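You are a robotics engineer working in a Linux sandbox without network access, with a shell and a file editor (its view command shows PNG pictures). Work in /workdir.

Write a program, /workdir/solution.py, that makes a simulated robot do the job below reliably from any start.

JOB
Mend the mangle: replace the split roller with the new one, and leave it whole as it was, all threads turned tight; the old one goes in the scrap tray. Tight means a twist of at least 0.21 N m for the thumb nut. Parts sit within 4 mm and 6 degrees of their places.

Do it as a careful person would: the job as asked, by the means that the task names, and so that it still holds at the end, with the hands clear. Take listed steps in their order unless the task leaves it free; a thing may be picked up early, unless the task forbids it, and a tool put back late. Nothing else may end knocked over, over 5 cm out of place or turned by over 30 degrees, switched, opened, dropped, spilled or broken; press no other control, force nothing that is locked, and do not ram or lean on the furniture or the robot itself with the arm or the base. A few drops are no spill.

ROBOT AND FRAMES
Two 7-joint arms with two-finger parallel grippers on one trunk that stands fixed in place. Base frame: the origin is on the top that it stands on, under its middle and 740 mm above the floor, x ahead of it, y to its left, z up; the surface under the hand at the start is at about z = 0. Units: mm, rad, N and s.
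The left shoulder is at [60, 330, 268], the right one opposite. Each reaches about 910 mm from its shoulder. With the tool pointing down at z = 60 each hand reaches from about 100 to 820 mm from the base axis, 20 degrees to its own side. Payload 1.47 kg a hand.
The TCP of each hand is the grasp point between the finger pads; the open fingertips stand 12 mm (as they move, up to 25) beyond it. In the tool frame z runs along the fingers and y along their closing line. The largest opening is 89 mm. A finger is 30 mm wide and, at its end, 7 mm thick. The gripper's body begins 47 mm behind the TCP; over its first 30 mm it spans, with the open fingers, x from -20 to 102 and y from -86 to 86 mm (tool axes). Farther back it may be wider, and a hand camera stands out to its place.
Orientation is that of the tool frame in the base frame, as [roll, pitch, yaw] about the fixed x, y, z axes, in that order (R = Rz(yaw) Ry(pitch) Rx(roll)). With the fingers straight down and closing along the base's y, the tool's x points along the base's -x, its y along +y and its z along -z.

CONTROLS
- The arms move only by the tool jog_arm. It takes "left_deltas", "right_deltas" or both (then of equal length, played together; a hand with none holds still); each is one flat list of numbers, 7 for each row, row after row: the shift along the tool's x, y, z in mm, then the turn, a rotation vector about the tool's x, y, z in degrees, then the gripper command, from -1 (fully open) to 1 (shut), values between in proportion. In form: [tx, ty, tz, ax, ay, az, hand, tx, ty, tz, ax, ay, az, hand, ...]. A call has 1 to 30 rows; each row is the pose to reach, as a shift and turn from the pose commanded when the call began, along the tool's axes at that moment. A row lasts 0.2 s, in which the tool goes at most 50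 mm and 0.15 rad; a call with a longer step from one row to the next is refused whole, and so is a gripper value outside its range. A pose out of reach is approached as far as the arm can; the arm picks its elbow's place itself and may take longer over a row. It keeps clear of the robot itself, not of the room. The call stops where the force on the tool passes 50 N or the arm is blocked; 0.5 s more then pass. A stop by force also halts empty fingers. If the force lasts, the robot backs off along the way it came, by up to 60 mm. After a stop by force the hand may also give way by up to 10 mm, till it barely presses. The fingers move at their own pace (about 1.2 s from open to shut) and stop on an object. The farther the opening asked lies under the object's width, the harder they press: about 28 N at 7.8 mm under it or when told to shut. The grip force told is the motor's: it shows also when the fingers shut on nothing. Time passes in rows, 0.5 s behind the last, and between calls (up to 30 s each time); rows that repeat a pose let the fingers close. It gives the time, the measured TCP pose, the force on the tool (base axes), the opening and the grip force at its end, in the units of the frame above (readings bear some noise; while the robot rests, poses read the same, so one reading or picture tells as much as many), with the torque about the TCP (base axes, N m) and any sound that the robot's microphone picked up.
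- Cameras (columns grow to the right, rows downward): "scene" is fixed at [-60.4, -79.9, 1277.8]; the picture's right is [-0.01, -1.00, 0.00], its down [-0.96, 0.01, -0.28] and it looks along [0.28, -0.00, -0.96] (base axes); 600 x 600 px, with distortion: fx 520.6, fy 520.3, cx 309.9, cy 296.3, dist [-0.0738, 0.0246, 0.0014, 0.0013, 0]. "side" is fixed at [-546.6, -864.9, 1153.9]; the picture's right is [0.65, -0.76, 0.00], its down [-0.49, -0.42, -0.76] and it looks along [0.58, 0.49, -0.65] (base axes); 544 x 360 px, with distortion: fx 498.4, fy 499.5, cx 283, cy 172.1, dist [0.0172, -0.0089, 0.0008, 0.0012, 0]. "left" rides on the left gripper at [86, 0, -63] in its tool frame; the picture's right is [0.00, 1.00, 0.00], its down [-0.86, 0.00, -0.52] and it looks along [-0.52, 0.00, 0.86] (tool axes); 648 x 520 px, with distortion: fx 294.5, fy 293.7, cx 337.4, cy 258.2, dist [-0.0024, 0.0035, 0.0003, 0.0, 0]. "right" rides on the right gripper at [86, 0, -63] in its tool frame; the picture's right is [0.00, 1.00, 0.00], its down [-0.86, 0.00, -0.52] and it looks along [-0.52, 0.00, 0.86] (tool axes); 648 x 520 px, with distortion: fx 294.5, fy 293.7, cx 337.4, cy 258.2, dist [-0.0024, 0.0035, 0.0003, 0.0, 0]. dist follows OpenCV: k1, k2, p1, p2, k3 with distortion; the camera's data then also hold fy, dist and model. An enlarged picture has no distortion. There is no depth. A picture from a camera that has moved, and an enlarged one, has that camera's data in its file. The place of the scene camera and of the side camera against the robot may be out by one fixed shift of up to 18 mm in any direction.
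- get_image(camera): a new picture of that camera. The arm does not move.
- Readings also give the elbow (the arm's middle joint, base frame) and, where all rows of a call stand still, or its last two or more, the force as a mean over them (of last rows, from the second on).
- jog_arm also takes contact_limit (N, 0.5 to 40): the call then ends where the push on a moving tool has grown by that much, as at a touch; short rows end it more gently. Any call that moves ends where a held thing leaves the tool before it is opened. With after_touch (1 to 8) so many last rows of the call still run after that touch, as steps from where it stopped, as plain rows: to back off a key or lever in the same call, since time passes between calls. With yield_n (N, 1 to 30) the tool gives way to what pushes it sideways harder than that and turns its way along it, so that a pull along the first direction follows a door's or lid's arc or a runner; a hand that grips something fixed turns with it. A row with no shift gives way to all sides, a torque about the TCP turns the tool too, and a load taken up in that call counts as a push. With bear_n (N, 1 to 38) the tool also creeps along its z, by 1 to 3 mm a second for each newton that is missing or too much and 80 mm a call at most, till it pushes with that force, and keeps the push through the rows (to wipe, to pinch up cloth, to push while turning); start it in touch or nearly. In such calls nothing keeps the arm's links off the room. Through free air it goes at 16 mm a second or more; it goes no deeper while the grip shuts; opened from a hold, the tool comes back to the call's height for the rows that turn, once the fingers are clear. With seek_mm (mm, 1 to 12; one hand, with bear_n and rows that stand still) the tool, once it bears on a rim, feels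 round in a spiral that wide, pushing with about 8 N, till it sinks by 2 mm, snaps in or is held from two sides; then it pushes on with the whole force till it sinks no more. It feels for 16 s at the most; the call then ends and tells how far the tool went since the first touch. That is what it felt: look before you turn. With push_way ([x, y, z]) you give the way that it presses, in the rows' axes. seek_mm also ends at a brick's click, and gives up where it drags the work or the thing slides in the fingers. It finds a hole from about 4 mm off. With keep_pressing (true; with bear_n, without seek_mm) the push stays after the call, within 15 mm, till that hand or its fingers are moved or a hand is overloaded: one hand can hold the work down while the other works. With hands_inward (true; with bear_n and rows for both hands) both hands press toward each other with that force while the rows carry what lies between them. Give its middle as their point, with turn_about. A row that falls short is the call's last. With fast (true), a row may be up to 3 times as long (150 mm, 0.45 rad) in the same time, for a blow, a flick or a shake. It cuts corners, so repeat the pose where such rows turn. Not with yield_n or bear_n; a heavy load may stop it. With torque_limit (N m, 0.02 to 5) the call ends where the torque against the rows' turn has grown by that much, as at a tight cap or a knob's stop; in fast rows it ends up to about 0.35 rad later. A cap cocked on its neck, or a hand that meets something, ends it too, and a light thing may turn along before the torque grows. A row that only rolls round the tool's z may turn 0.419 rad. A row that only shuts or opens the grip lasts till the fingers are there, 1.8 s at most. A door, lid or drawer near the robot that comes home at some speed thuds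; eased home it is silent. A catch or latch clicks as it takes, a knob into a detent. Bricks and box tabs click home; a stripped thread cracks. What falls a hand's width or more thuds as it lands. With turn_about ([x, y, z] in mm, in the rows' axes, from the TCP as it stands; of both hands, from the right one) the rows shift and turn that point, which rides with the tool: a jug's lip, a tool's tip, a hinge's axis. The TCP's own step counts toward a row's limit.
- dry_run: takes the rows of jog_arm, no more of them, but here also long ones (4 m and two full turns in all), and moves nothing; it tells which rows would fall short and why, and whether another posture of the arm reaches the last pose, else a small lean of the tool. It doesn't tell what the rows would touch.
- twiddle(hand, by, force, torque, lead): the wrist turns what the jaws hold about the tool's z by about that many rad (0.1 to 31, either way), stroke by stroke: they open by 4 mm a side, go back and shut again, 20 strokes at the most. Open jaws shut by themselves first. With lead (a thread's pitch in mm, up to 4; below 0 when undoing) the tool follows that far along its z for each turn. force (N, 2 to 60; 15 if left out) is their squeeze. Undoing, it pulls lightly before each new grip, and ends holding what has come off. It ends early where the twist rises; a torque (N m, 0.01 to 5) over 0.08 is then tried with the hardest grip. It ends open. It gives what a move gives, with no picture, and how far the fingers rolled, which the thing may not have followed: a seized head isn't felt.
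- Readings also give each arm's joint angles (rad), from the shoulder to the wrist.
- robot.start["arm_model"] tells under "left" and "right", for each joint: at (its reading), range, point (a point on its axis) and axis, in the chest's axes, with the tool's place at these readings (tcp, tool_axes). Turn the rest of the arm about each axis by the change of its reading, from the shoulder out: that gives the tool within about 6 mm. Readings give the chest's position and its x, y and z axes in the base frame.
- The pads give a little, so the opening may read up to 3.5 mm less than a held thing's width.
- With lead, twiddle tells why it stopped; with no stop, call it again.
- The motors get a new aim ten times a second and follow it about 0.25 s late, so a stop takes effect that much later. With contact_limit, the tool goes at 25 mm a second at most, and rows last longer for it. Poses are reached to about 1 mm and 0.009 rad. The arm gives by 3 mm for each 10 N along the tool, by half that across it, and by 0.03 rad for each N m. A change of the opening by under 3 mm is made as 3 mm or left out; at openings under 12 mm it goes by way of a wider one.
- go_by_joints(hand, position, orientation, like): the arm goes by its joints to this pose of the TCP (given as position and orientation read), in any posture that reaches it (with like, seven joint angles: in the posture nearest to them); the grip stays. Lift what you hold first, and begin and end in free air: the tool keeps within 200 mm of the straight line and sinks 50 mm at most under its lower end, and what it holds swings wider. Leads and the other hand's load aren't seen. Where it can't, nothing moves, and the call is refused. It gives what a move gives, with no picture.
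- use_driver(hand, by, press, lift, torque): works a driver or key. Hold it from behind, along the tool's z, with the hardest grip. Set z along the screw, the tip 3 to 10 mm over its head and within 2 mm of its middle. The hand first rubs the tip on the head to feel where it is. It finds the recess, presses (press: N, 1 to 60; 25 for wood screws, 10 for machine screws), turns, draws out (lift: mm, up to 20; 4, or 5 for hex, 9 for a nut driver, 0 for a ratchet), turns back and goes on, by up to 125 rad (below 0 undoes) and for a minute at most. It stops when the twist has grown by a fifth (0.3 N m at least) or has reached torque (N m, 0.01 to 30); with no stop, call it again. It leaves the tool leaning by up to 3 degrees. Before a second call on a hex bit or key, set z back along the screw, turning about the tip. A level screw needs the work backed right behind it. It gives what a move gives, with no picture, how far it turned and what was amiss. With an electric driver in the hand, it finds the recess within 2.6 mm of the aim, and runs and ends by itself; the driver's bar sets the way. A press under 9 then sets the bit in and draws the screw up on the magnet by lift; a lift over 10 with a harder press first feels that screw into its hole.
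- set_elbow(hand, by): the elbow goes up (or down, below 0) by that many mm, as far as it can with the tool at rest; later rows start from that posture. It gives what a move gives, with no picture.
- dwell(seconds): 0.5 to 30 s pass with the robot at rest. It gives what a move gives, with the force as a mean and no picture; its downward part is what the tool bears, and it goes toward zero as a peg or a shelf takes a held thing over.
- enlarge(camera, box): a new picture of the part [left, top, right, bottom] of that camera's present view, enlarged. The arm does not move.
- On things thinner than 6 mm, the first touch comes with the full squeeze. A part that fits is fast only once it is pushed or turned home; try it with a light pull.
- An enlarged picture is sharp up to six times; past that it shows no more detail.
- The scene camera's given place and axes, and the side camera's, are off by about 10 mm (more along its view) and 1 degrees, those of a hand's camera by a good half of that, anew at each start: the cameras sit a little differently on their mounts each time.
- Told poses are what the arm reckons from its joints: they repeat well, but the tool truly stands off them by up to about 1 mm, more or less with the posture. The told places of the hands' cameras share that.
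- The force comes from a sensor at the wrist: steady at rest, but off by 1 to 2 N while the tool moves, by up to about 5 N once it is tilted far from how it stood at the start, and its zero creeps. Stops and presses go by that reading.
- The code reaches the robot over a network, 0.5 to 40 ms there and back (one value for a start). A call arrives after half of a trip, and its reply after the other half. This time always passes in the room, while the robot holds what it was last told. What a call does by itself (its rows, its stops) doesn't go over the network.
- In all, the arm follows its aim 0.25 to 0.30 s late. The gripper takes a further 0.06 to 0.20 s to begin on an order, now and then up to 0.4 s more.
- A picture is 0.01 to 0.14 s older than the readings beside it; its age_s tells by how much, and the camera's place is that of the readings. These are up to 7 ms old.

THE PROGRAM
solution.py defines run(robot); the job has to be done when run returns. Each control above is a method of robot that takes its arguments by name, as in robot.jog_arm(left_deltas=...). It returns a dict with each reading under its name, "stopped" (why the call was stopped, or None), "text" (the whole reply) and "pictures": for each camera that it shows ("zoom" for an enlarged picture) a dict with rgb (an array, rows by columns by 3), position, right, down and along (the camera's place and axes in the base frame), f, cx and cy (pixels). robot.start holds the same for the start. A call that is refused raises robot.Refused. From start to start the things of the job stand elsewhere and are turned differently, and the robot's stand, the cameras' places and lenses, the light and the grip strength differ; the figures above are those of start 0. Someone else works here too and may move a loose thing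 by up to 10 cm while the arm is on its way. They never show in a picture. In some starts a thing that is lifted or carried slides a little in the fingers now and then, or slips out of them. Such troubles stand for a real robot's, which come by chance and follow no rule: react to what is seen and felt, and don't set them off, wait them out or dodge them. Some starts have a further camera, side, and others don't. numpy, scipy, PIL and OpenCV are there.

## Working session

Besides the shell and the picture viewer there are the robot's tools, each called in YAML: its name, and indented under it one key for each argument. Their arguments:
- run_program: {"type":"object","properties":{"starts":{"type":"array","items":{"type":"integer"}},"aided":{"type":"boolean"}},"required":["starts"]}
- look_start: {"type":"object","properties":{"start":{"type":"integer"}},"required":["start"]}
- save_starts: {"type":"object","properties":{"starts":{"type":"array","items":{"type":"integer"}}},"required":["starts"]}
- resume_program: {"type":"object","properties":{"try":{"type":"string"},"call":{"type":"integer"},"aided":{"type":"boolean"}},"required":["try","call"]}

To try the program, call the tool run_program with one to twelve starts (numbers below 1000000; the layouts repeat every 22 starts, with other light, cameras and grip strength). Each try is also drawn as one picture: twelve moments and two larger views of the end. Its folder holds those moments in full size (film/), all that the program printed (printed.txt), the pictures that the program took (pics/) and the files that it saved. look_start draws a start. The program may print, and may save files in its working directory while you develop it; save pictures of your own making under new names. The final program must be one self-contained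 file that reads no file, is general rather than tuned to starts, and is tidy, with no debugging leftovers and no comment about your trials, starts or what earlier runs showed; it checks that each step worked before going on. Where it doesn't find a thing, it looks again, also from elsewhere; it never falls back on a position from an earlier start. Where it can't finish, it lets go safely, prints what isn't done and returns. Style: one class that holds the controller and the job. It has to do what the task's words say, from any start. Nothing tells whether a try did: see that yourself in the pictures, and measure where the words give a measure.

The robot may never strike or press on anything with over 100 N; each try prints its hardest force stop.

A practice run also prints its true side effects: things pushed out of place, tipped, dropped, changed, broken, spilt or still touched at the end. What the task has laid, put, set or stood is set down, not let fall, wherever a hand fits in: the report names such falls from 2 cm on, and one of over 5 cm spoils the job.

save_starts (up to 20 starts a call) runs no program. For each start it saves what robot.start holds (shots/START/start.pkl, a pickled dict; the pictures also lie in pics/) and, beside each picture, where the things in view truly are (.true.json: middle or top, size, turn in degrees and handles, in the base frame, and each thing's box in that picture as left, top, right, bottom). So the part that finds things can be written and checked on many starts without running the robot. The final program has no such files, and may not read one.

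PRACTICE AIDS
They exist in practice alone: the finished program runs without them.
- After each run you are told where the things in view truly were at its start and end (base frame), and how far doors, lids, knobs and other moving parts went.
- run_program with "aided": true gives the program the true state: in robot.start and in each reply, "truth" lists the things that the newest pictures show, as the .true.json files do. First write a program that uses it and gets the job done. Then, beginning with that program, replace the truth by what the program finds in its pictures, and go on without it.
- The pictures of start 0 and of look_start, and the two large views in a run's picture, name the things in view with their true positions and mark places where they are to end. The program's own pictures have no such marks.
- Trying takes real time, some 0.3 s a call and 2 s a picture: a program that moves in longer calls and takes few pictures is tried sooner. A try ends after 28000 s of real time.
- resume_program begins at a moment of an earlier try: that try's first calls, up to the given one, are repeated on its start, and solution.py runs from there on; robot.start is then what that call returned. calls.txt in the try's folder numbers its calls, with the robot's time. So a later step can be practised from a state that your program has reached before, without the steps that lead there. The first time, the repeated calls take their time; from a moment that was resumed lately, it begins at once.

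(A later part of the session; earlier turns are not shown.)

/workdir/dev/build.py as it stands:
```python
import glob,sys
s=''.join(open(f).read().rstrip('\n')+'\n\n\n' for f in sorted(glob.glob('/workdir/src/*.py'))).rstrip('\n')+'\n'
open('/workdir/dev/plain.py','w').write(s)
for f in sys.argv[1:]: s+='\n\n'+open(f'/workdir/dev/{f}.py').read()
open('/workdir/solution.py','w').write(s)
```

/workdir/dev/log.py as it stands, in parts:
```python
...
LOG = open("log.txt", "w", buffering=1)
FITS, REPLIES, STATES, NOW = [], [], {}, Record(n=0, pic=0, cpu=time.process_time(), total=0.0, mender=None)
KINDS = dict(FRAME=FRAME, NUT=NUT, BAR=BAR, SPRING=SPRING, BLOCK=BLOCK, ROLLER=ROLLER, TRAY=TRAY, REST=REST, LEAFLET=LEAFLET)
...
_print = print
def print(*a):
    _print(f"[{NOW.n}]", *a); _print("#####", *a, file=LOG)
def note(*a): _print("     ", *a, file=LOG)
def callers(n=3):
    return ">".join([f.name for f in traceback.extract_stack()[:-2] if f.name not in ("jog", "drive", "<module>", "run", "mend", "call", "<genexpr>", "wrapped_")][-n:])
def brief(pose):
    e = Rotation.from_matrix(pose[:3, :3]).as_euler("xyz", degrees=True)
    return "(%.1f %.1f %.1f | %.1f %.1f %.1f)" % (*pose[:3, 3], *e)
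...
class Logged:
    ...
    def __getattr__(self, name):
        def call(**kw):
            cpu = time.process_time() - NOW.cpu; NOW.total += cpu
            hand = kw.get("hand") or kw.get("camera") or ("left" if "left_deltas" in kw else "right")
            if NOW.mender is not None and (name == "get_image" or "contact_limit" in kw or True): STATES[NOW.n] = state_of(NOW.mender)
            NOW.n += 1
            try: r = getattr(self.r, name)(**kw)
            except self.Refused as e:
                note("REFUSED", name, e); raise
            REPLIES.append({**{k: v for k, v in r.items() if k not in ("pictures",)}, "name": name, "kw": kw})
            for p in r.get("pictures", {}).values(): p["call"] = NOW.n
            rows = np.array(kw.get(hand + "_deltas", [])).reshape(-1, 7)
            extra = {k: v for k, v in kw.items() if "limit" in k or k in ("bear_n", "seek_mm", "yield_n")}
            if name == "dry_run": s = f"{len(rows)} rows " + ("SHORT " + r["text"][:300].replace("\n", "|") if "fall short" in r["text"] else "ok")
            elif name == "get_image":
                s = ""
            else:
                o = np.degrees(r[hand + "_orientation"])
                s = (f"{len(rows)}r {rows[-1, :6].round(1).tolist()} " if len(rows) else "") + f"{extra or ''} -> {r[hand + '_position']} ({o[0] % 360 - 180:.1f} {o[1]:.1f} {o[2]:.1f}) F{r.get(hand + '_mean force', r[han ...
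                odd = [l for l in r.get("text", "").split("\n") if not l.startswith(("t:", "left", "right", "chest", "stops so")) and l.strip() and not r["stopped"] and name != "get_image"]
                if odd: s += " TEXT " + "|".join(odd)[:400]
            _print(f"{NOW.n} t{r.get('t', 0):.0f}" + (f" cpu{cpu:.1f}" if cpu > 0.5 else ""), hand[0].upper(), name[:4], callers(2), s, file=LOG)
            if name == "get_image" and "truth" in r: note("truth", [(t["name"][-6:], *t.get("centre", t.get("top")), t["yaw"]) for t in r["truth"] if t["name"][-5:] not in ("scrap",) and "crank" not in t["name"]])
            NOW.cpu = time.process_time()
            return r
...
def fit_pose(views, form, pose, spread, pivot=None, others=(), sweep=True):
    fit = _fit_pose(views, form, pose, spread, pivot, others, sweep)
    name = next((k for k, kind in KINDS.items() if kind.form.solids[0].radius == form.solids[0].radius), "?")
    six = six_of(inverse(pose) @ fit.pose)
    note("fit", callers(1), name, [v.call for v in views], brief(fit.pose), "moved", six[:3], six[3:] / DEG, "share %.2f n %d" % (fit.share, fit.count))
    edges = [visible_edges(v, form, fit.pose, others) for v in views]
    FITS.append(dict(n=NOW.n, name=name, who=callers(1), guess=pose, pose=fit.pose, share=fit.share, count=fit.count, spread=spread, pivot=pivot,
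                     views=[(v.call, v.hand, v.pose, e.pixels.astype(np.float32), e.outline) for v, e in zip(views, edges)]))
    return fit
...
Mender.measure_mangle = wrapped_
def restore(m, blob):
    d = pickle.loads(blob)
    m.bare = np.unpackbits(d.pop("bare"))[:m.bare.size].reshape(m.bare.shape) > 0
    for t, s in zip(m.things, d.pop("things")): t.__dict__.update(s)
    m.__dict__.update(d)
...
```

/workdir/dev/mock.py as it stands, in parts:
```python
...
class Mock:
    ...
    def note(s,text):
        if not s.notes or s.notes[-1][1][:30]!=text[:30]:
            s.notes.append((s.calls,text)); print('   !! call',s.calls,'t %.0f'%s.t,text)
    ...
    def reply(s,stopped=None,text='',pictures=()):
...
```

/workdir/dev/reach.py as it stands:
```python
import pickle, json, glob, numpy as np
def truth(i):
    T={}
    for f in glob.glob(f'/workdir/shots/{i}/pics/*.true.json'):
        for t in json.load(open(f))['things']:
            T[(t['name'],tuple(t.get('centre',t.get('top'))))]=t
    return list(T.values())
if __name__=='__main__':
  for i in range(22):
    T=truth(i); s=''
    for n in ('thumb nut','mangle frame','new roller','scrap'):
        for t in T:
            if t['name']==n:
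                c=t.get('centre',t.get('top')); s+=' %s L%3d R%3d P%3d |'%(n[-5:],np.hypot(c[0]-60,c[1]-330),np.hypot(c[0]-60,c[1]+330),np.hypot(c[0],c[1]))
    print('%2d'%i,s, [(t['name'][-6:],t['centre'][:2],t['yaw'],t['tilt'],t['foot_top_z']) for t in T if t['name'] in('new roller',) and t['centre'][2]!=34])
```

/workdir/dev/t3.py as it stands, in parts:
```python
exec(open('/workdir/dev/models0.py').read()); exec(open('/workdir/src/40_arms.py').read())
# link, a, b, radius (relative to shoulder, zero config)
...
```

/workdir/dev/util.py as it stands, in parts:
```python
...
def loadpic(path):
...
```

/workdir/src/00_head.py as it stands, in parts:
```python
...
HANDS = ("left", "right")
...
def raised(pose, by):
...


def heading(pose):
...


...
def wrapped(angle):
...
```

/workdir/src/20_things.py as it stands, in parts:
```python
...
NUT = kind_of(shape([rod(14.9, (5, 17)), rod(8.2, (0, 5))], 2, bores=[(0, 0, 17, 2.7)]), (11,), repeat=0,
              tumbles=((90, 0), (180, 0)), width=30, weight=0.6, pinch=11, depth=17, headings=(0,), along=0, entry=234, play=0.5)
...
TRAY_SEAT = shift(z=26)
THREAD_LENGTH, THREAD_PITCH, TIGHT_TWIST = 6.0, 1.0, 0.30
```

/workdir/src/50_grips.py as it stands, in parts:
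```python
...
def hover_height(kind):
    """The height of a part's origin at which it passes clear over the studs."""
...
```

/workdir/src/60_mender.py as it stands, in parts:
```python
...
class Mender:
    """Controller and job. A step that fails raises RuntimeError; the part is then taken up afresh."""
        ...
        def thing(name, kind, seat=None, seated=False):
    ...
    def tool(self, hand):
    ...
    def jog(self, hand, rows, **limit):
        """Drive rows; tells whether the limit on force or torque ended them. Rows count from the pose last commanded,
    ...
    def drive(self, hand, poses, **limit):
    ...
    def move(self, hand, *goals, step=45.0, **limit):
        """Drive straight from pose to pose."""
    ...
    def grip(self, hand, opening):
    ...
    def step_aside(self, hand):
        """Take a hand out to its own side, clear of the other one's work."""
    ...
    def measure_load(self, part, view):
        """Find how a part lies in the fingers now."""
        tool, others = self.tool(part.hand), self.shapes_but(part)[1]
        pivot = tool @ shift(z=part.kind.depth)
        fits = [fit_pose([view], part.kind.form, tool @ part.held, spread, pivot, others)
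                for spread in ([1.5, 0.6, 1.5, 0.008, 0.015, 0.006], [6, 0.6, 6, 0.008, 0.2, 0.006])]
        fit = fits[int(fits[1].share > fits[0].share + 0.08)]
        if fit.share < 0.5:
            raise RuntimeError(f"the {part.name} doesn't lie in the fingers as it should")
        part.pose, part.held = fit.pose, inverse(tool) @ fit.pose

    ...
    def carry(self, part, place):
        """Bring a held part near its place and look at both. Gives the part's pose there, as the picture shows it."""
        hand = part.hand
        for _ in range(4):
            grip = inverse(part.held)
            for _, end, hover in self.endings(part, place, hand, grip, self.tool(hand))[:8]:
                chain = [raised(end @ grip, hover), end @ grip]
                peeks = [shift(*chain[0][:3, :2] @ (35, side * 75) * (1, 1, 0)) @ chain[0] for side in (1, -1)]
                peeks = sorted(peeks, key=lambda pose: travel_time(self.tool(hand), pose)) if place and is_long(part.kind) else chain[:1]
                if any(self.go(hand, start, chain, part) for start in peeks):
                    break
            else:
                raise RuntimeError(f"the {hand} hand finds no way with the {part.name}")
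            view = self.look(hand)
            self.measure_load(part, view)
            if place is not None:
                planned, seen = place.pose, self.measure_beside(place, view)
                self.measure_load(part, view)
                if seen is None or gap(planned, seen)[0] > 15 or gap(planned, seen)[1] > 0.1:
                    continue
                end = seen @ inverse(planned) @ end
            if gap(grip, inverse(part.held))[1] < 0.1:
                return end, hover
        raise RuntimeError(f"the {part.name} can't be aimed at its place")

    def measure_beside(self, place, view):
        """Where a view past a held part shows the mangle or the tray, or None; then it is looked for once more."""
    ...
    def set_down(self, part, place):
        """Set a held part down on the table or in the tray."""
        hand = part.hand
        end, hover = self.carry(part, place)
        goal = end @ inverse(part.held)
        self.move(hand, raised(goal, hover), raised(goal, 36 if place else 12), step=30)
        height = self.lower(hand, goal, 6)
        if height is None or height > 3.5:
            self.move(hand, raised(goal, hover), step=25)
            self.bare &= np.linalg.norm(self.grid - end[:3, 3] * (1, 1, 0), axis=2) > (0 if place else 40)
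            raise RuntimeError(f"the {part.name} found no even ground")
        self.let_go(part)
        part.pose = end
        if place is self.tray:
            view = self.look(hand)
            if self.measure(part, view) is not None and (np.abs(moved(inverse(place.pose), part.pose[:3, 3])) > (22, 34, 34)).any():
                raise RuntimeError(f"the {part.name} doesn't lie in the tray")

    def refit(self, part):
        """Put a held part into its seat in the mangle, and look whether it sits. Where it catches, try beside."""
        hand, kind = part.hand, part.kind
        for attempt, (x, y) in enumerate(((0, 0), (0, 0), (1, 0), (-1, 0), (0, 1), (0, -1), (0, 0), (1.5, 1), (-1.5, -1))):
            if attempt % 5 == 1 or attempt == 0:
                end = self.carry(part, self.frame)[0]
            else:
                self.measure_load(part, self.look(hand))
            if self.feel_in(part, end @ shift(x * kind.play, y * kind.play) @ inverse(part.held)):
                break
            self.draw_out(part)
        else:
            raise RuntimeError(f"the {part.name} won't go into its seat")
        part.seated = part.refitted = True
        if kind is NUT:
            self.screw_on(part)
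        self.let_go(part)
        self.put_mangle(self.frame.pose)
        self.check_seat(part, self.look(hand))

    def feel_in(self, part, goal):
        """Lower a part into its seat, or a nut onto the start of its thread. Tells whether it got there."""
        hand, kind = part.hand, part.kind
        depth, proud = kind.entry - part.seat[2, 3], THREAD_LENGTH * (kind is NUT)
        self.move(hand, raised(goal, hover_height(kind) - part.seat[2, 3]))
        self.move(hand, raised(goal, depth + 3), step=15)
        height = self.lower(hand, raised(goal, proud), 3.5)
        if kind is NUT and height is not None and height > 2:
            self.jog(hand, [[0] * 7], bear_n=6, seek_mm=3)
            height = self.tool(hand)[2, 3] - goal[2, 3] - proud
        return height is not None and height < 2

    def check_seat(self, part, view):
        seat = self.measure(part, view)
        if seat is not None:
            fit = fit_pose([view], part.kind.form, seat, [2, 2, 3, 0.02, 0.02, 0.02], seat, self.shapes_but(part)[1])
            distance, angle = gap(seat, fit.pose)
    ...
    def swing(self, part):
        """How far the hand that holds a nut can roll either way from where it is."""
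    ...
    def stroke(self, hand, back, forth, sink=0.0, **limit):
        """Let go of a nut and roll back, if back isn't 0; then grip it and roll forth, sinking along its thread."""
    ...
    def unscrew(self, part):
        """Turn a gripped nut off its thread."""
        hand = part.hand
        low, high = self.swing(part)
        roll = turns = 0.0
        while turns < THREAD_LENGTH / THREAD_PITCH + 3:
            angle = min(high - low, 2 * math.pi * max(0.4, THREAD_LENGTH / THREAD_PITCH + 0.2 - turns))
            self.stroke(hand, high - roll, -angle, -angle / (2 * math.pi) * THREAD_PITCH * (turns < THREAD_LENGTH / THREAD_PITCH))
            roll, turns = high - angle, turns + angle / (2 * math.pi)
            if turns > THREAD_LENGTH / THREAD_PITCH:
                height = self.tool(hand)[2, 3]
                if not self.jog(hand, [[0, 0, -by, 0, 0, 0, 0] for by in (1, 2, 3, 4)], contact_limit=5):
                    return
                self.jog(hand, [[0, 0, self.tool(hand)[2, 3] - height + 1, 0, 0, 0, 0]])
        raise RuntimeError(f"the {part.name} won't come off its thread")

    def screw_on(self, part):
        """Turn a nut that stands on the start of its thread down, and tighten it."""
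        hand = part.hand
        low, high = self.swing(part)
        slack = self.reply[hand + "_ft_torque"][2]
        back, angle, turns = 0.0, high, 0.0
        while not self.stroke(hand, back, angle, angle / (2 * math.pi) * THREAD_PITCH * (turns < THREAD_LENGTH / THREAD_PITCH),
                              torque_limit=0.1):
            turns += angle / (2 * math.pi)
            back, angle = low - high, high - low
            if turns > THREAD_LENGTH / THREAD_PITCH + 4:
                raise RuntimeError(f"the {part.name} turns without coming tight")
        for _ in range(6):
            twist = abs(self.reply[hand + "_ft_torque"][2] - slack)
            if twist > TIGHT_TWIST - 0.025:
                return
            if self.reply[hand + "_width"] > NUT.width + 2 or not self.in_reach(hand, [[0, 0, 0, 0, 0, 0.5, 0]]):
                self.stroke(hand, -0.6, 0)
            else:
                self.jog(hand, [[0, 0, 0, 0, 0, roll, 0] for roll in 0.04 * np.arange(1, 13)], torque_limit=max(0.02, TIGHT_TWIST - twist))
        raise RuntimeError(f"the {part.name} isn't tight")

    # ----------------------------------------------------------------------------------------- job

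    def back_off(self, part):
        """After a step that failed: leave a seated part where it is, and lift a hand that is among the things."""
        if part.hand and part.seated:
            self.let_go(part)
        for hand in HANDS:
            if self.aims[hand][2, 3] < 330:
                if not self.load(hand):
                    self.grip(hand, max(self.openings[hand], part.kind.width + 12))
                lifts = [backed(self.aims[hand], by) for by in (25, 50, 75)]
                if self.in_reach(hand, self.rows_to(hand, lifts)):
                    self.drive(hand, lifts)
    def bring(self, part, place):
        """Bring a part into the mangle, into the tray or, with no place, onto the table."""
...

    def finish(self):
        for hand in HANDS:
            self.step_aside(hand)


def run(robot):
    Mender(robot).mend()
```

```bash
cd /workdir; cat > dev/ed.py <<'E'
def sub(path,a,b,n=1):
    path={'M':'src/60_mender.py','V':'src/30_vision.py','T':'src/20_things.py','G':'src/50_grips.py','A':'src/40_arms.py','S':'src/35_search.py','H':'src/00_head.py'}.get(path,path)
    s=open(path).read(); assert s.count(a)>=1,(path,a); assert n==0 or s.count(a)==n,(path,a,s.count(a)); open(path,'w').write(s.replace(a,b))
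def method(name,text,path='src/60_mender.py'):
    import re
    s=open(path).read(); m=re.search(r'    def %s\(.*?(?=\n\n    (def |# ---|@)|\n\n\ndef )'%name,s,re.S); assert m,name
    open(path,'w').write(s[:m.start()]+text.strip('\n')+s[m.end():])
E
python3 - <<'E'
import sys; sys.path.insert(0,'dev')
from ed import *
method('lower','''
    def lower(self, hand, goal, beyond, limit):
        """Feel straight down to a little beyond the goal, slowly at both ends. Gives the height over the goal at
        which something was touched, or None."""
        height = self.aims[hand][2, 3] - goal[2, 3]
        heights = [height]
        while heights[-1] > -beyond:
            heights.append(max(-beyond, heights[-1] - (1.5 if heights[-1] > height - 6 or heights[-1] < 6 else 3.5)))
        if self.drive(hand, [raised(goal, by) for by in heights[1:]], contact_limit=limit):
            return self.tool(hand)[2, 3] - goal[2, 3]
        return None
''')
sub('M','height = self.lower(hand, goal, 6)','height = self.lower(hand, goal, 6, 3)')
method('feel_in','''
    def feel_in(self, part, goal):
        """Lower a part into its seat, or a nut onto the start of its thread. Where it rubs, it goes on from where
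        it was pushed to. Tells whether it got there."""
        hand, kind = part.hand, part.kind
        self.move(hand, raised(goal, hover_height(kind) - part.seat[2, 3]))
        self.move(hand, raised(goal, kind.entry - part.seat[2, 3] + 3), step=15)
        goal = raised(goal, THREAD_LENGTH * (kind is NUT))
        before, height = np.inf, self.lower(hand, goal, 3.5, 4)
        while height is not None and 2 < height < before - 2:
            before, height = height, self.lower(hand, raised(self.aims[hand], -height), 3.5, 8)
        if kind is NUT and height is not None and height > 2:
            self.jog(hand, [[0] * 7], bear_n=6, seek_mm=3)
            height = self.tool(hand)[2, 3] - goal[2, 3]
        return height is not None and height < 2
''')
method('screw_on','''
    def screw_on(self, part):
        """Turn a nut that stands on the start of its thread down, and tighten it."""
        hand = part.hand
        low, high = self.swing(part)
        middle = heading(self.tool(hand)) - (low + high) / 2

        def rolled():
            return (low + high) / 2 + wrapped(middle - heading(self.tool(hand)))

        start = turns = 0.0
        while turns < THREAD_TURNS + 4:
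            sink = (high - start) / (2 * math.pi) * THREAD_PITCH * (turns < THREAD_TURNS)
            resists = self.stroke(hand, start and start - rolled(), high - start, sink, torque_limit=0.1)
            turns, start = turns + max(0.5, rolled() - start) / (2 * math.pi), low
            if resists and self.tighten(hand, max(-1.0, low - rolled())):
                if turns < THREAD_TURNS - 2:
                    raise RuntimeError(f"the {part.name} jams on its thread")
                return
        raise RuntimeError(f"the {part.name} turns without coming tight")

    def tighten(self, hand, back):
        """Roll back for a fresh grip on a nut, and turn it on in small steps. Tells whether it holds against the twist."""
        self.jog(hand, [[0, 0, 0, 0, 0, back * share / 3, NUT.width + 10] for share in range(4)])
        slack, twist = self.reply[hand + "_ft_torque"][2], 0.0
        self.grip(hand, 0)
        for _ in range(9):
            if self.jog(hand, [[0, 0, 0, 0, 0, roll, 0] for roll in (0.035, 0.07)], torque_limit=WANTED_TWIST):
                return True
            twist = max(twist, slack - self.reply[hand + "_ft_torque"][2])
            if twist > WANTED_TWIST:
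                break
        return twist > TIGHT_TWIST + 0.03
''')
sub('M','THREAD_LENGTH / THREAD_PITCH','THREAD_TURNS',0)
sub('M','THREAD_LENGTH * (kind is NUT)','THREAD_TURNS * THREAD_PITCH * (kind is NUT)')
sub('T','THREAD_LENGTH, THREAD_PITCH, TIGHT_TWIST = 6.0, 1.0, 0.30','THREAD_TURNS, THREAD_PITCH = 6.0, 1.0\nTIGHT_TWIST, WANTED_TWIST = 0.21, 0.28')
sub('M','''                planned, seen = place.pose, self.measure_beside(place, view)
                self.measure_load(part, view)
''','''                planned, seen = place.pose, self.measure_beside(place, view)
''')
sub('M','[1.5, 0.6, 1.5, 0.008, 0.015, 0.006]','[1.5, 0.6, 0.6, 0.006, 0.006, 0.006]')
method('finish','''
    def finish(self):
        """Leave nothing in the hands, and take them clear of the work."""
        for part in self.things:
            try:
                if part.hand:
                    self.back_off(part)
                if part.hand:
                    self.bring(part, None)
            except (RuntimeError, self.robot.Refused) as snag:
                print(f"The {part.name} couldn't be set down: {snag}.")
        for hand in HANDS:
            try:
                self.step_aside(hand)
            except (RuntimeError, self.robot.Refused) as snag:
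                print(f"The {hand} hand isn't aside: {snag}.")
''')
L='dev/log.py'
sub(L,'''    _print(f"[{NOW.n}]", *a); _print("#####", *a, file=LOG)
''','''    _print(f"[{NOW.n}]", *a); _print("#####", *a, file=LOG)
    if str(a[0]).startswith("Trying"):
        NOW.tries += 1
        if NOW.tries > 7: raise KeyError("too many tries")
''')
sub(L,'total=0.0, mender=None)','total=0.0, mender=None, tries=0)')
sub(L,'''            NOW.n += 1
''','''            NOW.n += 1
            if NOW.mender is not None and NOW.mender.reply.get("t", 0) - self.start.get("t", 0) > 1100: raise KeyError("too long")
''')
E
python3 dev/build.py; grep -n "TIGHT_TWIST\|THREAD_LENGTH" dev/mock.py; sed -n 1,286p dev/mock.py
```

```text
"""Offline stand-in for the robot: kinematics, crude contacts, crude pictures."""
import sys, time, math, importlib.util, itertools, traceback, os
sys.path.insert(0,'/workdir/dev')
import numpy as np, cv2
cv2.setNumThreads(1)
from scipy.spatial.transform import Rotation
from types import SimpleNamespace as R
spec=importlib.util.spec_from_file_location('plain',os.environ.get('PLAIN','/workdir/dev/plain.py')); P=importlib.util.module_from_spec(spec); spec.loader.exec_module(P)
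from reach import truth
from util import start
DEG=math.pi/180
np.set_printoptions(precision=2,suppress=True,linewidth=200)
COL=dict(table=(150,178,135),floor=(150,85,40),blue=(50,70,115),wood=(228,185,120),pale=(222,216,208),brass=(205,175,60),steel=(110,110,112),old=(160,115,50),black=(35,35,33),white=(240,232,228),tray=(195,190,188),red=(190,50,40))
def faces_of(body):
    if not hasattr(body,'faces'):
        body.faces=[]
        for pl in body.planes:
            on=body.corners[np.abs(body.corners@pl[:3]+pl[3])<1e-2]
            if len(on)<3: continue
            c=on.mean(0); u=on[0]-c; u/=np.linalg.norm(u); v=np.cross(pl[:3],u)
            body.faces.append((on[np.argsort(np.arctan2((on-c)@v,(on-c)@u))],pl))
    return body.faces
class Refused(Exception): pass
class Mock:
    Refused=Refused
    def __init__(s,i,seed=0,trouble=0.0,verbose=False):
        s.rng=np.random.default_rng(seed*100+i); s.st=start(i); s.t=0; s.verbose=verbose; s.trouble=trouble
        s.calls=0; s.pics=0; s.notes=[]; s.cpu=0; s.cpu0=None; s.keep=None; s.shove=int(os.environ.get("SHOVE",0))
        chest=P.shift(*s.st['chest position']); chest[:3,:3]=Rotation.from_matrix(np.array(s.st['chest axes']).T).as_matrix()
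        s.arms={h:P.arm_of(s.st['arm_model'][h],chest) for h in P.HANDS}
        s.q={h:np.array(s.st[h+'_joint angles'],float) for h in P.HANDS}
        s.cmd={h:s.fk(h) for h in P.HANDS}; s.meas=dict(s.cmd)
        s.off={h:P.shift(*s.rng.normal(size=3)*0.4) for h in P.HANDS}
        s.w={h:88.8 for h in P.HANDS}; s.F={h:np.zeros(3) for h in P.HANDS}; s.Tz={h:0.0 for h in P.HANDS}
        s.mount={h:P.pose_of(np.r_[s.rng.normal(size=3)*3.3,s.rng.normal(size=3)*0.006]) for h in P.HANDS}
        s.cam=P.shift(86,0,-63); s.cam[:3,:3]=Rotation.from_matrix(np.array([[0,1,0],[-0.8555,0,-0.518],[-0.518,0,0.8555]]).T).as_matrix()
        T={t['name']:t for t in truth(i)}; B=i%22 in(6,10,12,16)
        m=T['mangle frame']; s.M=P.upright(*m['centre'][:2],0,m['yaw']*DEG)
        n=T['new roller']; rest={1:(350,-250),5:(300,-400),6:(850,50),7:(300,-500),10:(850,50),18:(300,-500)}.get(i%22,n['centre'][:2])
        s.RT=P.upright(*rest,0,math.pi/2*B); tr=T['scrap']
        def th(name,kind,pose,colour,seat=None): return R(name=name,kind=kind,form=kind.form,pose=pose,colour=colour,seat=seat,hand=None,held=None,turns=0.0,threaded=False,twist=0.0)
        s.things=[th('frame',P.FRAME,s.M,'pale'),th('tray',P.TRAY,P.upright(*tr['top'][:2],0,(tr['yaw']+90)*DEG),'tray'),th('rest',P.REST,s.RT,'wood'),
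                  th('leaflet',P.LEAFLET,s.RT@P.upright(265,-50,0,-math.pi/2),'pale')]
        for name,kind,seat in P.STACK:
            s.things.append(th(name,kind,s.M@seat,{id(P.NUT):'brass',id(P.BAR):'wood',id(P.SPRING):'steel',id(P.BLOCK):'brass'}[id(kind)],seat))
            if kind is P.NUT: s.things[-1].threaded=True; s.things[-1].twist=0.25
        s.things+=[th('old',P.ROLLER,s.M@P.ROLLER_SEAT,'old',P.ROLLER_SEAT),th('new',P.ROLLER,P.upright(*n['centre'],n['yaw']*DEG),'pale',P.ROLLER_SEAT)]
        s.table=P.box((-420,350),(-310,940),(-20,0)); s.floor=P.box((-3000,3000),(-3000,3000),(-760,-740))
        s.start=s.reply(pictures=P.HANDS); s.start['arm_model']=s.st['arm_model']; s.cpu0=time.process_time()
    def note(s,text):
        if not s.notes or s.notes[-1][1][:30]!=text[:30]:
            s.notes.append((s.calls,text)); print('   !! call',s.calls,'t %.0f'%s.t,text)
    def fk(s,h,q=None): return P.link_poses(s.arms[h],s.q[h] if q is None else q)[6]@s.arms[h].tool
    def true(s,h): return s.off[h]@s.meas[h]
    def held(s,h): return next((t for t in s.things if t.hand==h),None)
    def enter(s):
        d=time.process_time()-s.cpu0; s.cpu+=d; s.t+=min(d,30); s.calls+=1
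        if s.verbose and d>3: print('      cpu %.1f before call'%d,s.calls)
    def reply(s,stopped=None,text='',pictures=()):
        r=dict(stopped=stopped,t=s.t,text=text,pictures={h:s.render(h) for h in pictures})
        r['chest position']=s.st['chest position']; r['chest axes']=s.st['chest axes']
        for h in P.HANDS:
            r[h+'_position']=s.meas[h][:3,3].round(1).tolist(); r[h+'_orientation']=list(Rotation.from_matrix(s.meas[h][:3,:3]).as_euler('xyz').round(3))
            t=s.held(h); f=s.F[h]-(P.UP*t.kind.weight if t and not t.threaded else 0)
            r[h+'_force']=(f+s.rng.normal(size=3)*0.25).round(1).tolist(); r[h+'_ft_torque']=[0,0,round(s.Tz[h]+s.rng.normal()*0.005,2)]
            r[h+'_width']=round(s.w[h],1); r[h+'_finger_force']=28.0 if t else 0.0; r[h+'_joint angles']=list(s.q[h].round(3))
        s.cpu0=time.process_time()
        return r
    # pictures
    def render(s,h):
        s.pics+=1
        W,H,f,cx,cy=648,520,294.5,337.4,258.2; C=s.true(h)@s.cam@s.mount[h]; back=P.inverse(C)
        img=np.zeros((H,W,3),np.float32); inv=np.zeros((H,W),np.float32); X=(np.arange(W,dtype=np.float32)-cx)/f; Y=(np.arange(H,dtype=np.float32)-cy)/f
        light=np.array([0.3,0.2,0.93])
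        def draw(body,pose,colour):
            T=back@pose
            for pts,pl in faces_of(body):
                n=T[:3,:3]@pl[:3]; d=pl[3]-n@T[:3,3]
                if d<=0: continue
                q=P.moved(T,pts)
                if q[:,2].min()<8:
                    if q[:,2].max()<8: continue
                    out=[]
                    for a,b in zip(q,np.roll(q,-1,0)):
                        if a[2]>=8: out.append(a)
                        if (a[2]>=8)!=(b[2]>=8): out.append(a+(b-a)*(8-a[2])/(b[2]-a[2]))
                    q=np.array(out)
                px=q[:,:2]/q[:,2:]*f+(cx,cy)
                x0,y0=np.maximum(np.floor(px.min(0)).astype(int)-1,0); x1,y1=np.minimum(np.ceil(px.max(0)).astype(int)+2,(W,H))
                if x1<=x0 or y1<=y0: continue
                xs=np.arange(x0,x1,dtype=np.float32)[None]; ys=np.arange(y0,y1,dtype=np.float32)[:,None]
                e=np.roll(px,-1,0)-px; L=np.linalg.norm(e,axis=1); sg=np.sign((px[:,0]*e[:,1]-px[:,1]*e[:,0]).sum())
                m=np.ones((y1-y0,x1-x0),bool)
                for p,v,l in zip(px,e,L):
                    if l>1e-6: m&=(np.float32(sg*v[0]/l)*(ys-np.float32(p[1]))-np.float32(sg*v[1]/l)*(xs-np.float32(p[0])))>=-0.01
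                z=-(n[0]*X[None,x0:x1]+n[1]*Y[y0:y1,None]+n[2])/d
                m&=z>inv[y0:y1,x0:x1]
                inv[y0:y1,x0:x1][m]=z[m]; img[y0:y1,x0:x1][m]=np.array(COL[colour])*(0.72+0.28*(pose[:3,:3]@pl[:3])@light)
        draw(s.floor,np.eye(4),'floor'); draw(s.table,s.RT,'table')
        for t in s.things:
            for b in t.form.solids:
                c=t.colour
                if t.name=='frame': c=b.colour or ('steel' if b.radius<20 else 'pale')
                elif t.kind is P.ROLLER and b.colour is None: c='steel'
                draw(b,t.pose,c)
        for b in P.finger_shape(s.w[h]).solids[:6]: draw(b,s.true(h),'black')
        for g in P.HANDS:
            balls=P.arm_balls(s.arms[g],s.q[g],P.hand_balls(s.w[g]) if g!=h else np.zeros((0,4)))
            for c,r,l in zip(P.moved(back,balls.centres),balls.radii,balls.links):
                if c[2]>r+20 and (g!=h or l<4):
                    u,v=c[:2]/c[2]*f+(cx,cy); rr=r*f/c[2]; x0,y0,x1,y1=max(0,int(u-rr)),max(0,int(v-rr)),min(W,int(u+rr)+1),min(H,int(v+rr)+1)
                    if x1>x0 and y1>y0:
                        m=(np.hypot(np.arange(x0,x1)[None]-u,np.arange(y0,y1)[:,None]-v)<rr)&(1/(c[2]-r/2)>inv[y0:y1,x0:x1])
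                        inv[y0:y1,x0:x1][m]=1/(c[2]-r/2); img[y0:y1,x0:x1][m]=COL['white']
        img=cv2.GaussianBlur(img,(0,0),0.8)+s.rng.standard_normal((H,W,3),np.float32)*2
        told=s.meas[h]@s.cam; rgb=np.clip(img,0,255).astype(np.uint8)
        if s.keep: cv2.imwrite(f'{s.keep}/{s.calls:03d}_{h}.png',rgb[:,:,::-1])
        return dict(rgb=rgb,position=told[:3,3],right=told[:3,0],down=told[:3,1],along=told[:3,2],f=f,cx=cx,cy=cy)
    def get_image(s,camera):
        s.enter(); s.t+=0.05; return {k:v for k,v in s.reply(pictures=[camera]).items() if k in('pictures','text','stopped')}
    def dwell(s,seconds):
        s.enter(); s.t+=seconds; return s.reply()
    # physics
    def support(s,t,pose):
        """height at which the part's origin is stopped"""
        L=P.inverse(s.M)@pose
        if abs(L[0,3])<150 and abs(L[1,3])<80 and t.seat is not None:
            seats=[x.seat for x in s.things if x.kind is t.kind]
            ends=[[e,0,0] for e in (-120,120)] if P.is_long(t.kind) else [[0,0,0]] if t.kind is P.NUT else [[e,0,0] for e in (-12,12)]
            miss=min(np.abs(P.moved(L,ends)[::d,:2]-P.moved(seat,ends)[:,:2]).max() for seat in seats for d in ((1,-1) if P.is_long(t.kind) else (1,)))
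            if t.inside or miss<{id(P.BAR):1.4,id(P.NUT):0.6}.get(id(t.kind),t.kind.play*1.2):
                if L[2,3]<t.kind.entry-0.3: t.inside=True
                if L[2,3]>t.kind.entry+0.3: t.inside=False
                return t.seat[2,3]+6*(t.kind is P.NUT)
            return t.kind.entry
        L=P.inverse(s.things[1].pose)@pose
        stand=-(t.form.corners@pose[2,:3]).min()
        if abs(L[0,3])<155 and abs(L[1,3])<55: return stand+4
        return stand
    def fingers(s,h,g):
        want=(1-g)*44.5; t=s.held(h); T=s.true(h); w0=s.w[h]
        if t and want>t.kind.width+0.5:
            t.hand=None; s.F[h]=np.zeros(3); s.Tz[h]=0
            if not t.threaded: s.land(t)
            t=None
        if t: return 0
        s.w[h]=want
        for t in s.things[4:]:
            L=P.inverse(T)@t.pose; c=P.moved(L,(0,0,t.kind.pinch-3*(P.tilt(t.pose)>0.5 and not P.is_long(t.kind))))
            if P.is_long(t.kind) and abs(L[0,0])>0.3: c=c-L[:3,0]*c[0]/L[0,0]*(abs(c[0])<90)
            if t.hand is None and want<t.kind.width<=w0+1 and abs(c[1])<8 and abs(c[0])<14 and -5<c[2]<26:
                if t.name.endswith('spring') and s.things[6].hand is None and P.gap(s.things[6].pose,s.M@s.things[6].seat)[0]<5: continue
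                yaw=0 if t.kind is P.NUT else -math.asin(L[1,0])*np.sign(L[0,0]) if P.is_long(t.kind) else 0
                yaw=-yaw
                if abs(yaw)>0.3: continue
                inside=P.gap(t.pose,s.M@t.seat)[0]<12 or t.threaded
                t.inside=inside
                if abs(c[1])>3 or abs(yaw)>0.05: s.note(f'sloppy grip of {t.name}: {c} {yaw:.3f}')
                if not t.threaded: L=P.shift(c[0],0,c[2])@P.turn(z=-yaw*(t.kind is not P.ROLLER))@P.shift(*-c)@L
                t.hand,t.held=h,L; s.w[h]=t.kind.width; break
        return abs(s.w[h]-w0)/75+0.25 if abs(s.w[h]-w0)>1 else 0
    def land(s,t):
        z=s.support(t,t.pose)
        if t.name=='new' and P.gap(t.pose,s.RT)[0]<60: z=34
        if t.pose[2,3]-z>3: s.note(f'{t.name} fell {t.pose[2,3]-z:.0f}')
        fell=t.pose[2,3]-z>10
        if len(t.kind.rests)>1 and z<60:
            rest=max(t.kind.rests,key=lambda r:r[2,:3]@t.pose[2,:3])
            if rest[2,:3]@t.pose[2,:3]<0.985: s.note(f'{t.name} let go tilted')
            if fell and t.kind is P.BLOCK: rest=t.kind.rests[s.rng.integers(6)]; t.pose=P.upright(*t.pose[:2,3],0,s.rng.uniform(0,6.28))@rest
            else: t.pose=P.upright(*t.pose[:2,3],0,P.heading(t.pose@P.inverse(rest)))@rest
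        else: t.pose=P.upright(*t.pose[:2,3],z,P.heading(t.pose))
        if t.inside and t.kind is P.NUT: t.threaded,t.turns,t.twist=True,6.0,0.0
    def step(s,h,goal,rolled):
        arm=s.arms[h]; q=s.q[h][None]
        for _ in range(4): q,ok=P.step_towards(arm,q,goal[None])
        lim=np.array(s.st['arm_model'][h]['range']).T; q=np.clip(q[0],lim[0]+0.02,lim[1]-0.02); q[3]=max(q[3],0.45)
        s.q[h]=q; pose=s.fk(h); short=P.gap(pose,goal)[0]>3 or P.gap(pose,goal)[1]>0.05
        pose=pose@P.pose_of(np.r_[s.rng.normal(size=3)*0.3,s.rng.normal(size=3)*(0.003,0.003,0.002)]); s.F[h]=np.zeros(3); t=s.held(h)
        if t:
            want=s.off[h]@pose@t.held
            if t.kind is P.NUT and not t.threaded and t.inside and want[2,3]<224.5 and rolled>0: t.threaded,t.turns,t.twist=True,6.0,0.0
            if t.threaded:
                t.turns-=rolled/2/math.pi
                t.twist=max(0,-t.turns*2*math.pi*0.6); s.Tz[h]=t.twist
                seat=min((s.M@x.seat for x in s.things if x.kind is P.NUT),key=lambda x:P.gap(x,t.pose)[0])
                t.pose=P.raised(seat,min(6,max(t.turns,0))); d=t.pose[:3,3]-want[:3,3]
                if t.turns>6 and d[2]<-0.3: t.threaded=False; t.pose=want
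                else: s.F[h]=d*(6.7,6.7,3.3); pose=P.shift(*d)@pose
            else:
                pen=s.support(t,want)-want[2,3]
                if pen>0: s.F[h]=np.array([0,0,3.3*pen]); pose=P.raised(pose,pen); want=P.raised(want,pen)
                t.pose=want
        s.meas[h]=pose
        return short
    def check(s,h):
        t=s.held(h); b=P.arm_balls(s.arms[h],s.q[h],P.hand_balls(s.w[h])); mv=b.links>0
        if (b.centres[:,2]-b.radii)[mv].min()<-1: s.note(f'{h} hits table')
        for x in s.things:
            if x.hand is None:
                room=P.room_to_boxes(b.centres,b.radii,x.kind.boxes,x.pose)
                if room[mv].min()<(-3.4 if x.kind is P.NUT or x.kind is P.BLOCK else -1.5): s.note(f'{h} link {b.links[mv][room[mv].argmin()]} hits {x.name} by {-room[mv].min():.1f}')
                if t and not t.inside and not t.threaded:
                    pts=P.moved(P.inverse(x.pose)@t.pose,t.form.points[::5])
                    d=max(P.depth_in(body,pts).max() for body in x.form.solids)
                    if d>3.2+3*(x.name=='rest'): s.note(f'{t.name} hits {x.name} by {d:.1f}')
        o=P.HANDS[1-P.HANDS.index(h)]; ob=P.arm_balls(s.arms[o],s.q[o],P.hand_balls(s.w[o]))
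        if P.room_to_balls(b.centres[mv],b.radii[mv],ob.centres,ob.radii)<0: s.note('arms meet')
    def rows(s,left_deltas,right_deltas,limit=True):
        h='left' if left_deltas is not None else 'right'; rows=np.array(left_deltas or right_deltas,float).reshape(-1,7)
        if not 1<=len(rows)<=30 or np.abs(rows[:,6]).max()>1 or not np.isfinite(rows).all(): raise Refused(f'bad rows {len(rows)} {rows[:,6]}')
        poses=[P.pose_of(np.r_[r[:3],r[3:6]*DEG]) for r in rows]
        for a,b in zip([np.eye(4)]+poses,poses):
            six=P.six_of(P.inverse(a)@b); roll=np.linalg.norm(six[3:5])<1e-3
            if limit and (np.linalg.norm(six[:3])>50 or np.linalg.norm(six[3:])>(0.419 if roll else 0.15)): raise Refused(f'long step {six}')
        return h,rows,poses
    def jog_arm(s,left_deltas=None,right_deltas=None,contact_limit=None,torque_limit=None,bear_n=None,seek_mm=None):
        s.enter()
        if seek_mm:
            h='left' if left_deltas else 'right'; t=s.held(h); seat=min((s.M@x.seat for x in s.things if x.kind is P.NUT),key=lambda x:P.gap(x,t.pose)[0])
            s.cmd[h]=P.shift(*seat[:3,3]+(0,0,5)-t.pose[:3,3])@s.meas[h]; t.inside=True; s.step(h,s.cmd[h],0); s.cmd[h]=s.meas[h]; s.t+=5; return s.reply('sank')
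        pass; h,rows,poses=s.rows(left_deltas,right_deltas); base=s.cmd[h]; f0=s.F[h].copy(); t0=s.Tz[h]; stopped=None; text=''; prev=np.eye(4); t_in=s.t
        for r,rel in zip(rows,poses):
            lastz=s.meas[h][2,3]; six=P.six_of(P.inverse(prev)@rel); d=np.linalg.norm(six[:3]); wait=s.fingers(h,r[6])
            s.t+=max(0.2,d/25*(contact_limit is not None),wait*(d<1e-6 and np.linalg.norm(six[3:])<1e-6))
            n=max(1,math.ceil(d/0.5) if contact_limit else 1,math.ceil(abs(six[5])/0.03) if torque_limit else 1)
            for k in range(1,n+1):
                goal=base@prev@P.pose_of(six*k/n)
                if s.step(h,goal,six[5]/n): text='fell short'; s.note(f'{h} fell short')
                s.cmd[h]=goal if not text else s.fk(h)
                if np.linalg.norm(s.F[h])>50: stopped='force'; s.note('force stop')
                if contact_limit and np.linalg.norm(s.F[h]-f0)>contact_limit and np.linalg.norm(s.F[h])>np.linalg.norm(f0): stopped='contact'
                if torque_limit and s.Tz[h]-t0>torque_limit: stopped='torque'
                if stopped: break
            prev=rel; s.check(h); t=s.held(h)
            if t and not t.inside and not t.threaded and d>20 and s.rng.random()<s.trouble:
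                if s.rng.random()<0.5: s.note(f'(trouble) {t.name} slips out'); t.hand=None; s.w[h]=0; s.land(t)
                else: s.note(f'(trouble) {t.name} slides'); t.held=P.shift(*s.rng.uniform(-4,4,3)*(1,0,0.5))@P.turn(y=s.rng.uniform(-.06,.06))@t.held
            if not t and d>20 and s.meas[h][2,3]>300 and s.rng.random()<s.trouble/5:
                loose=[x for x in s.things[4:] if x.hand is None and x.pose[2,3]<25]
                if loose: x=loose[s.rng.integers(len(loose))]; x.pose=P.shift(*s.rng.uniform(-40,40,2))@x.pose@P.turn(z=s.rng.uniform(-.4,.4)); s.note(f'(trouble) {x.name} moved')
            if not t and s.shove:
                for x in s.things[4:]:
                    if x.hand is None and x.pose[2,3]<25 and P.gap(x.pose,s.meas[h])[0]<110 and s.meas[h][2,3]<lastz-5 and s.shove and s.rng.random()<0.5:
                        for _ in range(50):
                            a=s.rng.uniform(0,6.28); new=P.shift(*s.rng.uniform(30,100)*np.array([math.cos(a),math.sin(a)]))@x.pose@P.turn(z=s.rng.uniform(-.4,.4))
                            if x.kind is P.BLOCK: new=P.upright(*new[:2,3],0,P.heading(new))@x.kind.rests[s.rng.choice([0,1,2,1,2,3,4,5])]
                            pts=P.moved(new,x.form.points[::3])
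                            if all(P.room_to_boxes(pts,np.zeros(len(pts)),o.kind.boxes,o.pose).min()>8 for o in s.things if o is not x) and P.depth_in(s.table,P.moved(P.inverse(s.RT),pts*(1,1,0)-(0,0,10))).min()>0:
                                x.pose=new; s.shove-=1; s.note(f'(trouble) {x.name} shoved, tilt {P.tilt(new)/DEG:.0f} x up {new[2,0]:.1f}'); break
            if stopped: break
        s.t+=0.5+0.5*bool(stopped)
        if s.verbose>1: print(f'      {s.calls} t {s.t:.1f} +{s.t-t_in:.1f} {h} {len(rows)} rows ->',s.meas[h][:3,3].round(1),'yaw %.0f'%(P.heading(s.meas[h])/DEG),'w',round(s.w[h]),stopped or '',[f.name for f in traceback.extract_stack()[:-1] if f.name not in('jog','drive','<module>','run','mend','one')][-3:])
        return s.reply(stopped,text)
    def dry_run(s,left_deltas=None,right_deltas=None):
        s.enter(); h,rows,poses=s.rows(left_deltas,right_deltas,False); poses=[s.cmd[h]@p for p in poses]
        path=[p for a,b in zip([s.cmd[h]]+poses,poses) for p in P.straight(a,b)]
        return s.reply(text='every row is in reach' if P.follow(s.arms[h],s.q[h],[path])[1].all() else 'row would fall short')
    def go_by_joints(s,hand,position,orientation,like=None):
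        s.enter(); goal=P.shift(*position); goal[:3,:3]=Rotation.from_euler('xyz',orientation).as_matrix(); q=np.array(like)[None]
        for _ in range(10): q,ok=P.step_towards(s.arms[hand],q,goal[None])
        if not ok[0]: raise Refused('no posture')
        for qq in np.linspace(s.q[hand],q[0],20): s.q[hand]=qq; s.step(hand,s.fk(hand),0); s.check(hand)
        s.cmd[hand]=goal; s.t+=3.5
        if s.verbose>1: print(f'      {s.calls} t {s.t:.1f} {hand} by joints',q[0])
        return s.reply()
    def verdict(s):
        bad=[]
        for t in s.things[4:]:
            if t.name=='old':
                if np.abs(P.moved(P.inverse(s.things[1].pose),t.pose[:3,3])-(0,0,26)).max()>15: bad.append('old')
            elif min(P.gap(s.M@x.seat,t.pose)[0] for x in s.things if x.kind is t.kind)>4 or t.hand: bad.append(t.name)
            elif t.kind is P.NUT and t.twist<0.23: bad.append('loose')
        return bad
def one(i,seed=0,trouble=0.0,verbose=0,keep=None):
    m=Mock(i,seed,trouble,verbose); m.keep=keep; t=time.time()
    if verbose<1: P.print=lambda x:None if x.startswith('Done') else print('   ',m.calls,x)
    else: P.print=lambda x:print(f'  [{m.calls} t {m.t:.0f} cpu {m.cpu:.0f}]',x)
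    try: P.run(m)
    except Exception: traceback.print_exc()
    print(f'== start {i}: bad {m.verdict()} notes {len(m.notes)} sim {m.t:.0f} cpu {m.cpu:.0f} calls {m.calls} pics {m.pics} real {time.time()-t:.0f}',flush=True)
    return m
if __name__=='__main__':
    import argparse; a=argparse.ArgumentParser(); a.add_argument('starts',type=int,nargs='*'); a.add_argument('-v',type=int,default=0); a.add_argument('-s',type=int,default=0); a.add_argument('-t',type=float,default=0); a.add_argument('-k'); a=a.parse_args()
    if a.k: os.system(f'rm -rf {a.k}; mkdir -p {a.k}')
    for i in a.starts: one(i,a.s,a.t,a.v,a.k)
```

```bash
cd /workdir; sed -i 's/round(s.Tz\[h\]+s.rng.normal()\*0.005,2)/round(-s.Tz[h]+s.rng.normal()*0.005,2)/' dev/mock.py; python3 - <<'E'
import sys; sys.path.insert(0,'dev')
from ed import *
sub('dev/log.py','''    note("fit", callers(1), name''','''    if callers(1) != "fitted": note("fit", callers(1), name''')
sub('dev/log.py','''def restore(m, blob):''','''_find = Mender.find
def found_(self, thing, views, radius=None):
    first, before = len(FITS), thing.pose
    ok = _find(self, thing, views, radius)
    note("find", thing.name, ok, radius, [v.call for v in views][-3:], brief(thing.pose) if ok else "", "was", None if before is None else brief(before), "shares", sorted({round(f["share"], 2) for f in FITS[first:]})[::-1][:3])
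    return ok
Mender.find = found_
def restore(m, blob):''')
sub('dev/log.py','"<genexpr>", "wrapped_")','"<genexpr>", "wrapped_", "found_")')
sub('dev/log.py','{round(f["share"], 2) for','{round(float(f["share"]), 2) for')
E
python3 dev/build.py log; (python3 dev/mock.py 2 -s 1 -v 1 > /tmp/m2.txt 2>&1 &  python3 dev/mock.py 5 -s 1 -v 1 > /tmp/m5.txt 2>&1; wait); cat /tmp/m2.txt /tmp/m5.txt | cut -c1-200
```

```text
      cpu 3.4 before call 20
  [43 t 113 cpu 8] Done: take off the first thumb nut.
  [67 t 180 cpu 8] Done: take off the second thumb nut.
   !! call 74 t 192 arms meet
  [86 t 212 cpu 9] Done: take off the top bar.
  [100 t 232 cpu 10] Done: take off the leaf spring.
  [118 t 269 cpu 11] Done: take off the first bearing block.
  [133 t 296 cpu 12] Done: take off the second bearing block.
  [148 t 320 cpu 13] Done: scrap the split roller.
  [164 t 349 cpu 14] Done: put in the new roller.
  [181 t 378 cpu 16] Done: put back the second bearing block.
  [201 t 409 cpu 18] Done: put back the first bearing block.
  [278 t 511 cpu 21] Trying again: the leaf spring won't go into its seat.
  [280 t 512 cpu 21] Trying again: the left hand finds no way with the leaf spring.
  [280 t 512 cpu 21] Trying again: the left hand finds no way with the leaf spring.
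  [280 t 512 cpu 21] Trying again: the left hand finds no way with the leaf spring.
  [280 t 512 cpu 21] Trying again: the left hand finds no way with the leaf spring.
  [280 t 512 cpu 21] Trying again: the left hand finds no way with the leaf spring.
  [280 t 512 cpu 21] Trying again: the left hand finds no way with the leaf spring.
  [280 t 512 cpu 21] Trying again: the left hand finds no way with the leaf spring.
  [280 t 512 cpu 21] Trying again: the left hand finds no way with the leaf spring.
  [280 t 512 cpu 21] Stopped: the leaf spring couldn't be brought to its place. Not done: put back the leaf spring, put back the top bar, put back the second thumb nut, put back the first thumb nut.
  [280 t 512 cpu 21] Trying again: the left hand finds no way with the leaf spring.
  [280 t 512 cpu 21] Trying again: the left hand finds no way with the leaf spring.
  [280 t 512 cpu 21] Trying again: the left hand finds no way with the leaf spring.
  [280 t 512 cpu 21] Trying again: the left hand finds no way with the leaf spring.
  [280 t 512 cpu 21] Trying again: the left hand finds no way with the leaf spring.
  [280 t 512 cpu 21] Trying again: the left hand finds no way with the leaf spring.
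  [280 t 512 cpu 21] Trying again: the left hand finds no way with the leaf spring.
  [280 t 512 cpu 21] Trying again: the left hand finds no way with the leaf spring.
  [280 t 512 cpu 21] Trying again: the left hand finds no way with the leaf spring.
  [280 t 512 cpu 21] The leaf spring couldn't be set down: the leaf spring couldn't be brought to its place.
== start 2: bad ['first thumb nut', 'second thumb nut', 'top bar', 'leaf spring'] notes 1 sim 520 cpu 23 calls 281 pics 49 real 35
      cpu 3.4 before call 21
  [44 t 119 cpu 7] Done: take off the first thumb nut.
   !! call 57 t 158 left fell short
  [68 t 183 cpu 8] Done: take off the second thumb nut.
  [82 t 203 cpu 9] Done: take off the top bar.
  [96 t 222 cpu 10] Done: take off the leaf spring.
  [110 t 246 cpu 11] Done: take off the first bearing block.
  [126 t 271 cpu 12] Done: take off the second bearing block.
  [141 t 294 cpu 13] Done: scrap the split roller.
  [157 t 323 cpu 17] Trying again: the mangle isn't to be seen.
  [181 t 363 cpu 20] Done: put in the new roller.
  [197 t 385 cpu 22] Done: put back the second bearing block.
  [213 t 411 cpu 23] Done: put back the first bearing block.
  [229 t 433 cpu 25] Done: put back the leaf spring.
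  [245 t 453 cpu 26] Done: put back the top bar.
  [278 t 526 cpu 27] Done: put back the second thumb nut.
   !! call 287 t 536 force stop
  [287 t 537 cpu 28] Trying again: the left arm was stopped: force.
  [289 t 538 cpu 28] Trying again: the left arm fell short of its way.
   !! call 322 t 608 left link 6 hits top bar by 1.5
   !! call 322 t 610 left link 6 hits top bar by 2.0
   !! call 323 t 612 left link 6 hits top bar by 1.5
   !! call 323 t 615 left link 6 hits top bar by 2.3
   !! call 324 t 617 left link 6 hits top bar by 1.6
   !! call 325 t 618 left link 6 hits top bar by 2.4
  [333 t 625 cpu 30] Done: put back the first thumb nut.
== start 5: bad [] notes 8 sim 629 cpu 30 calls 334 pics 61 real 45
```

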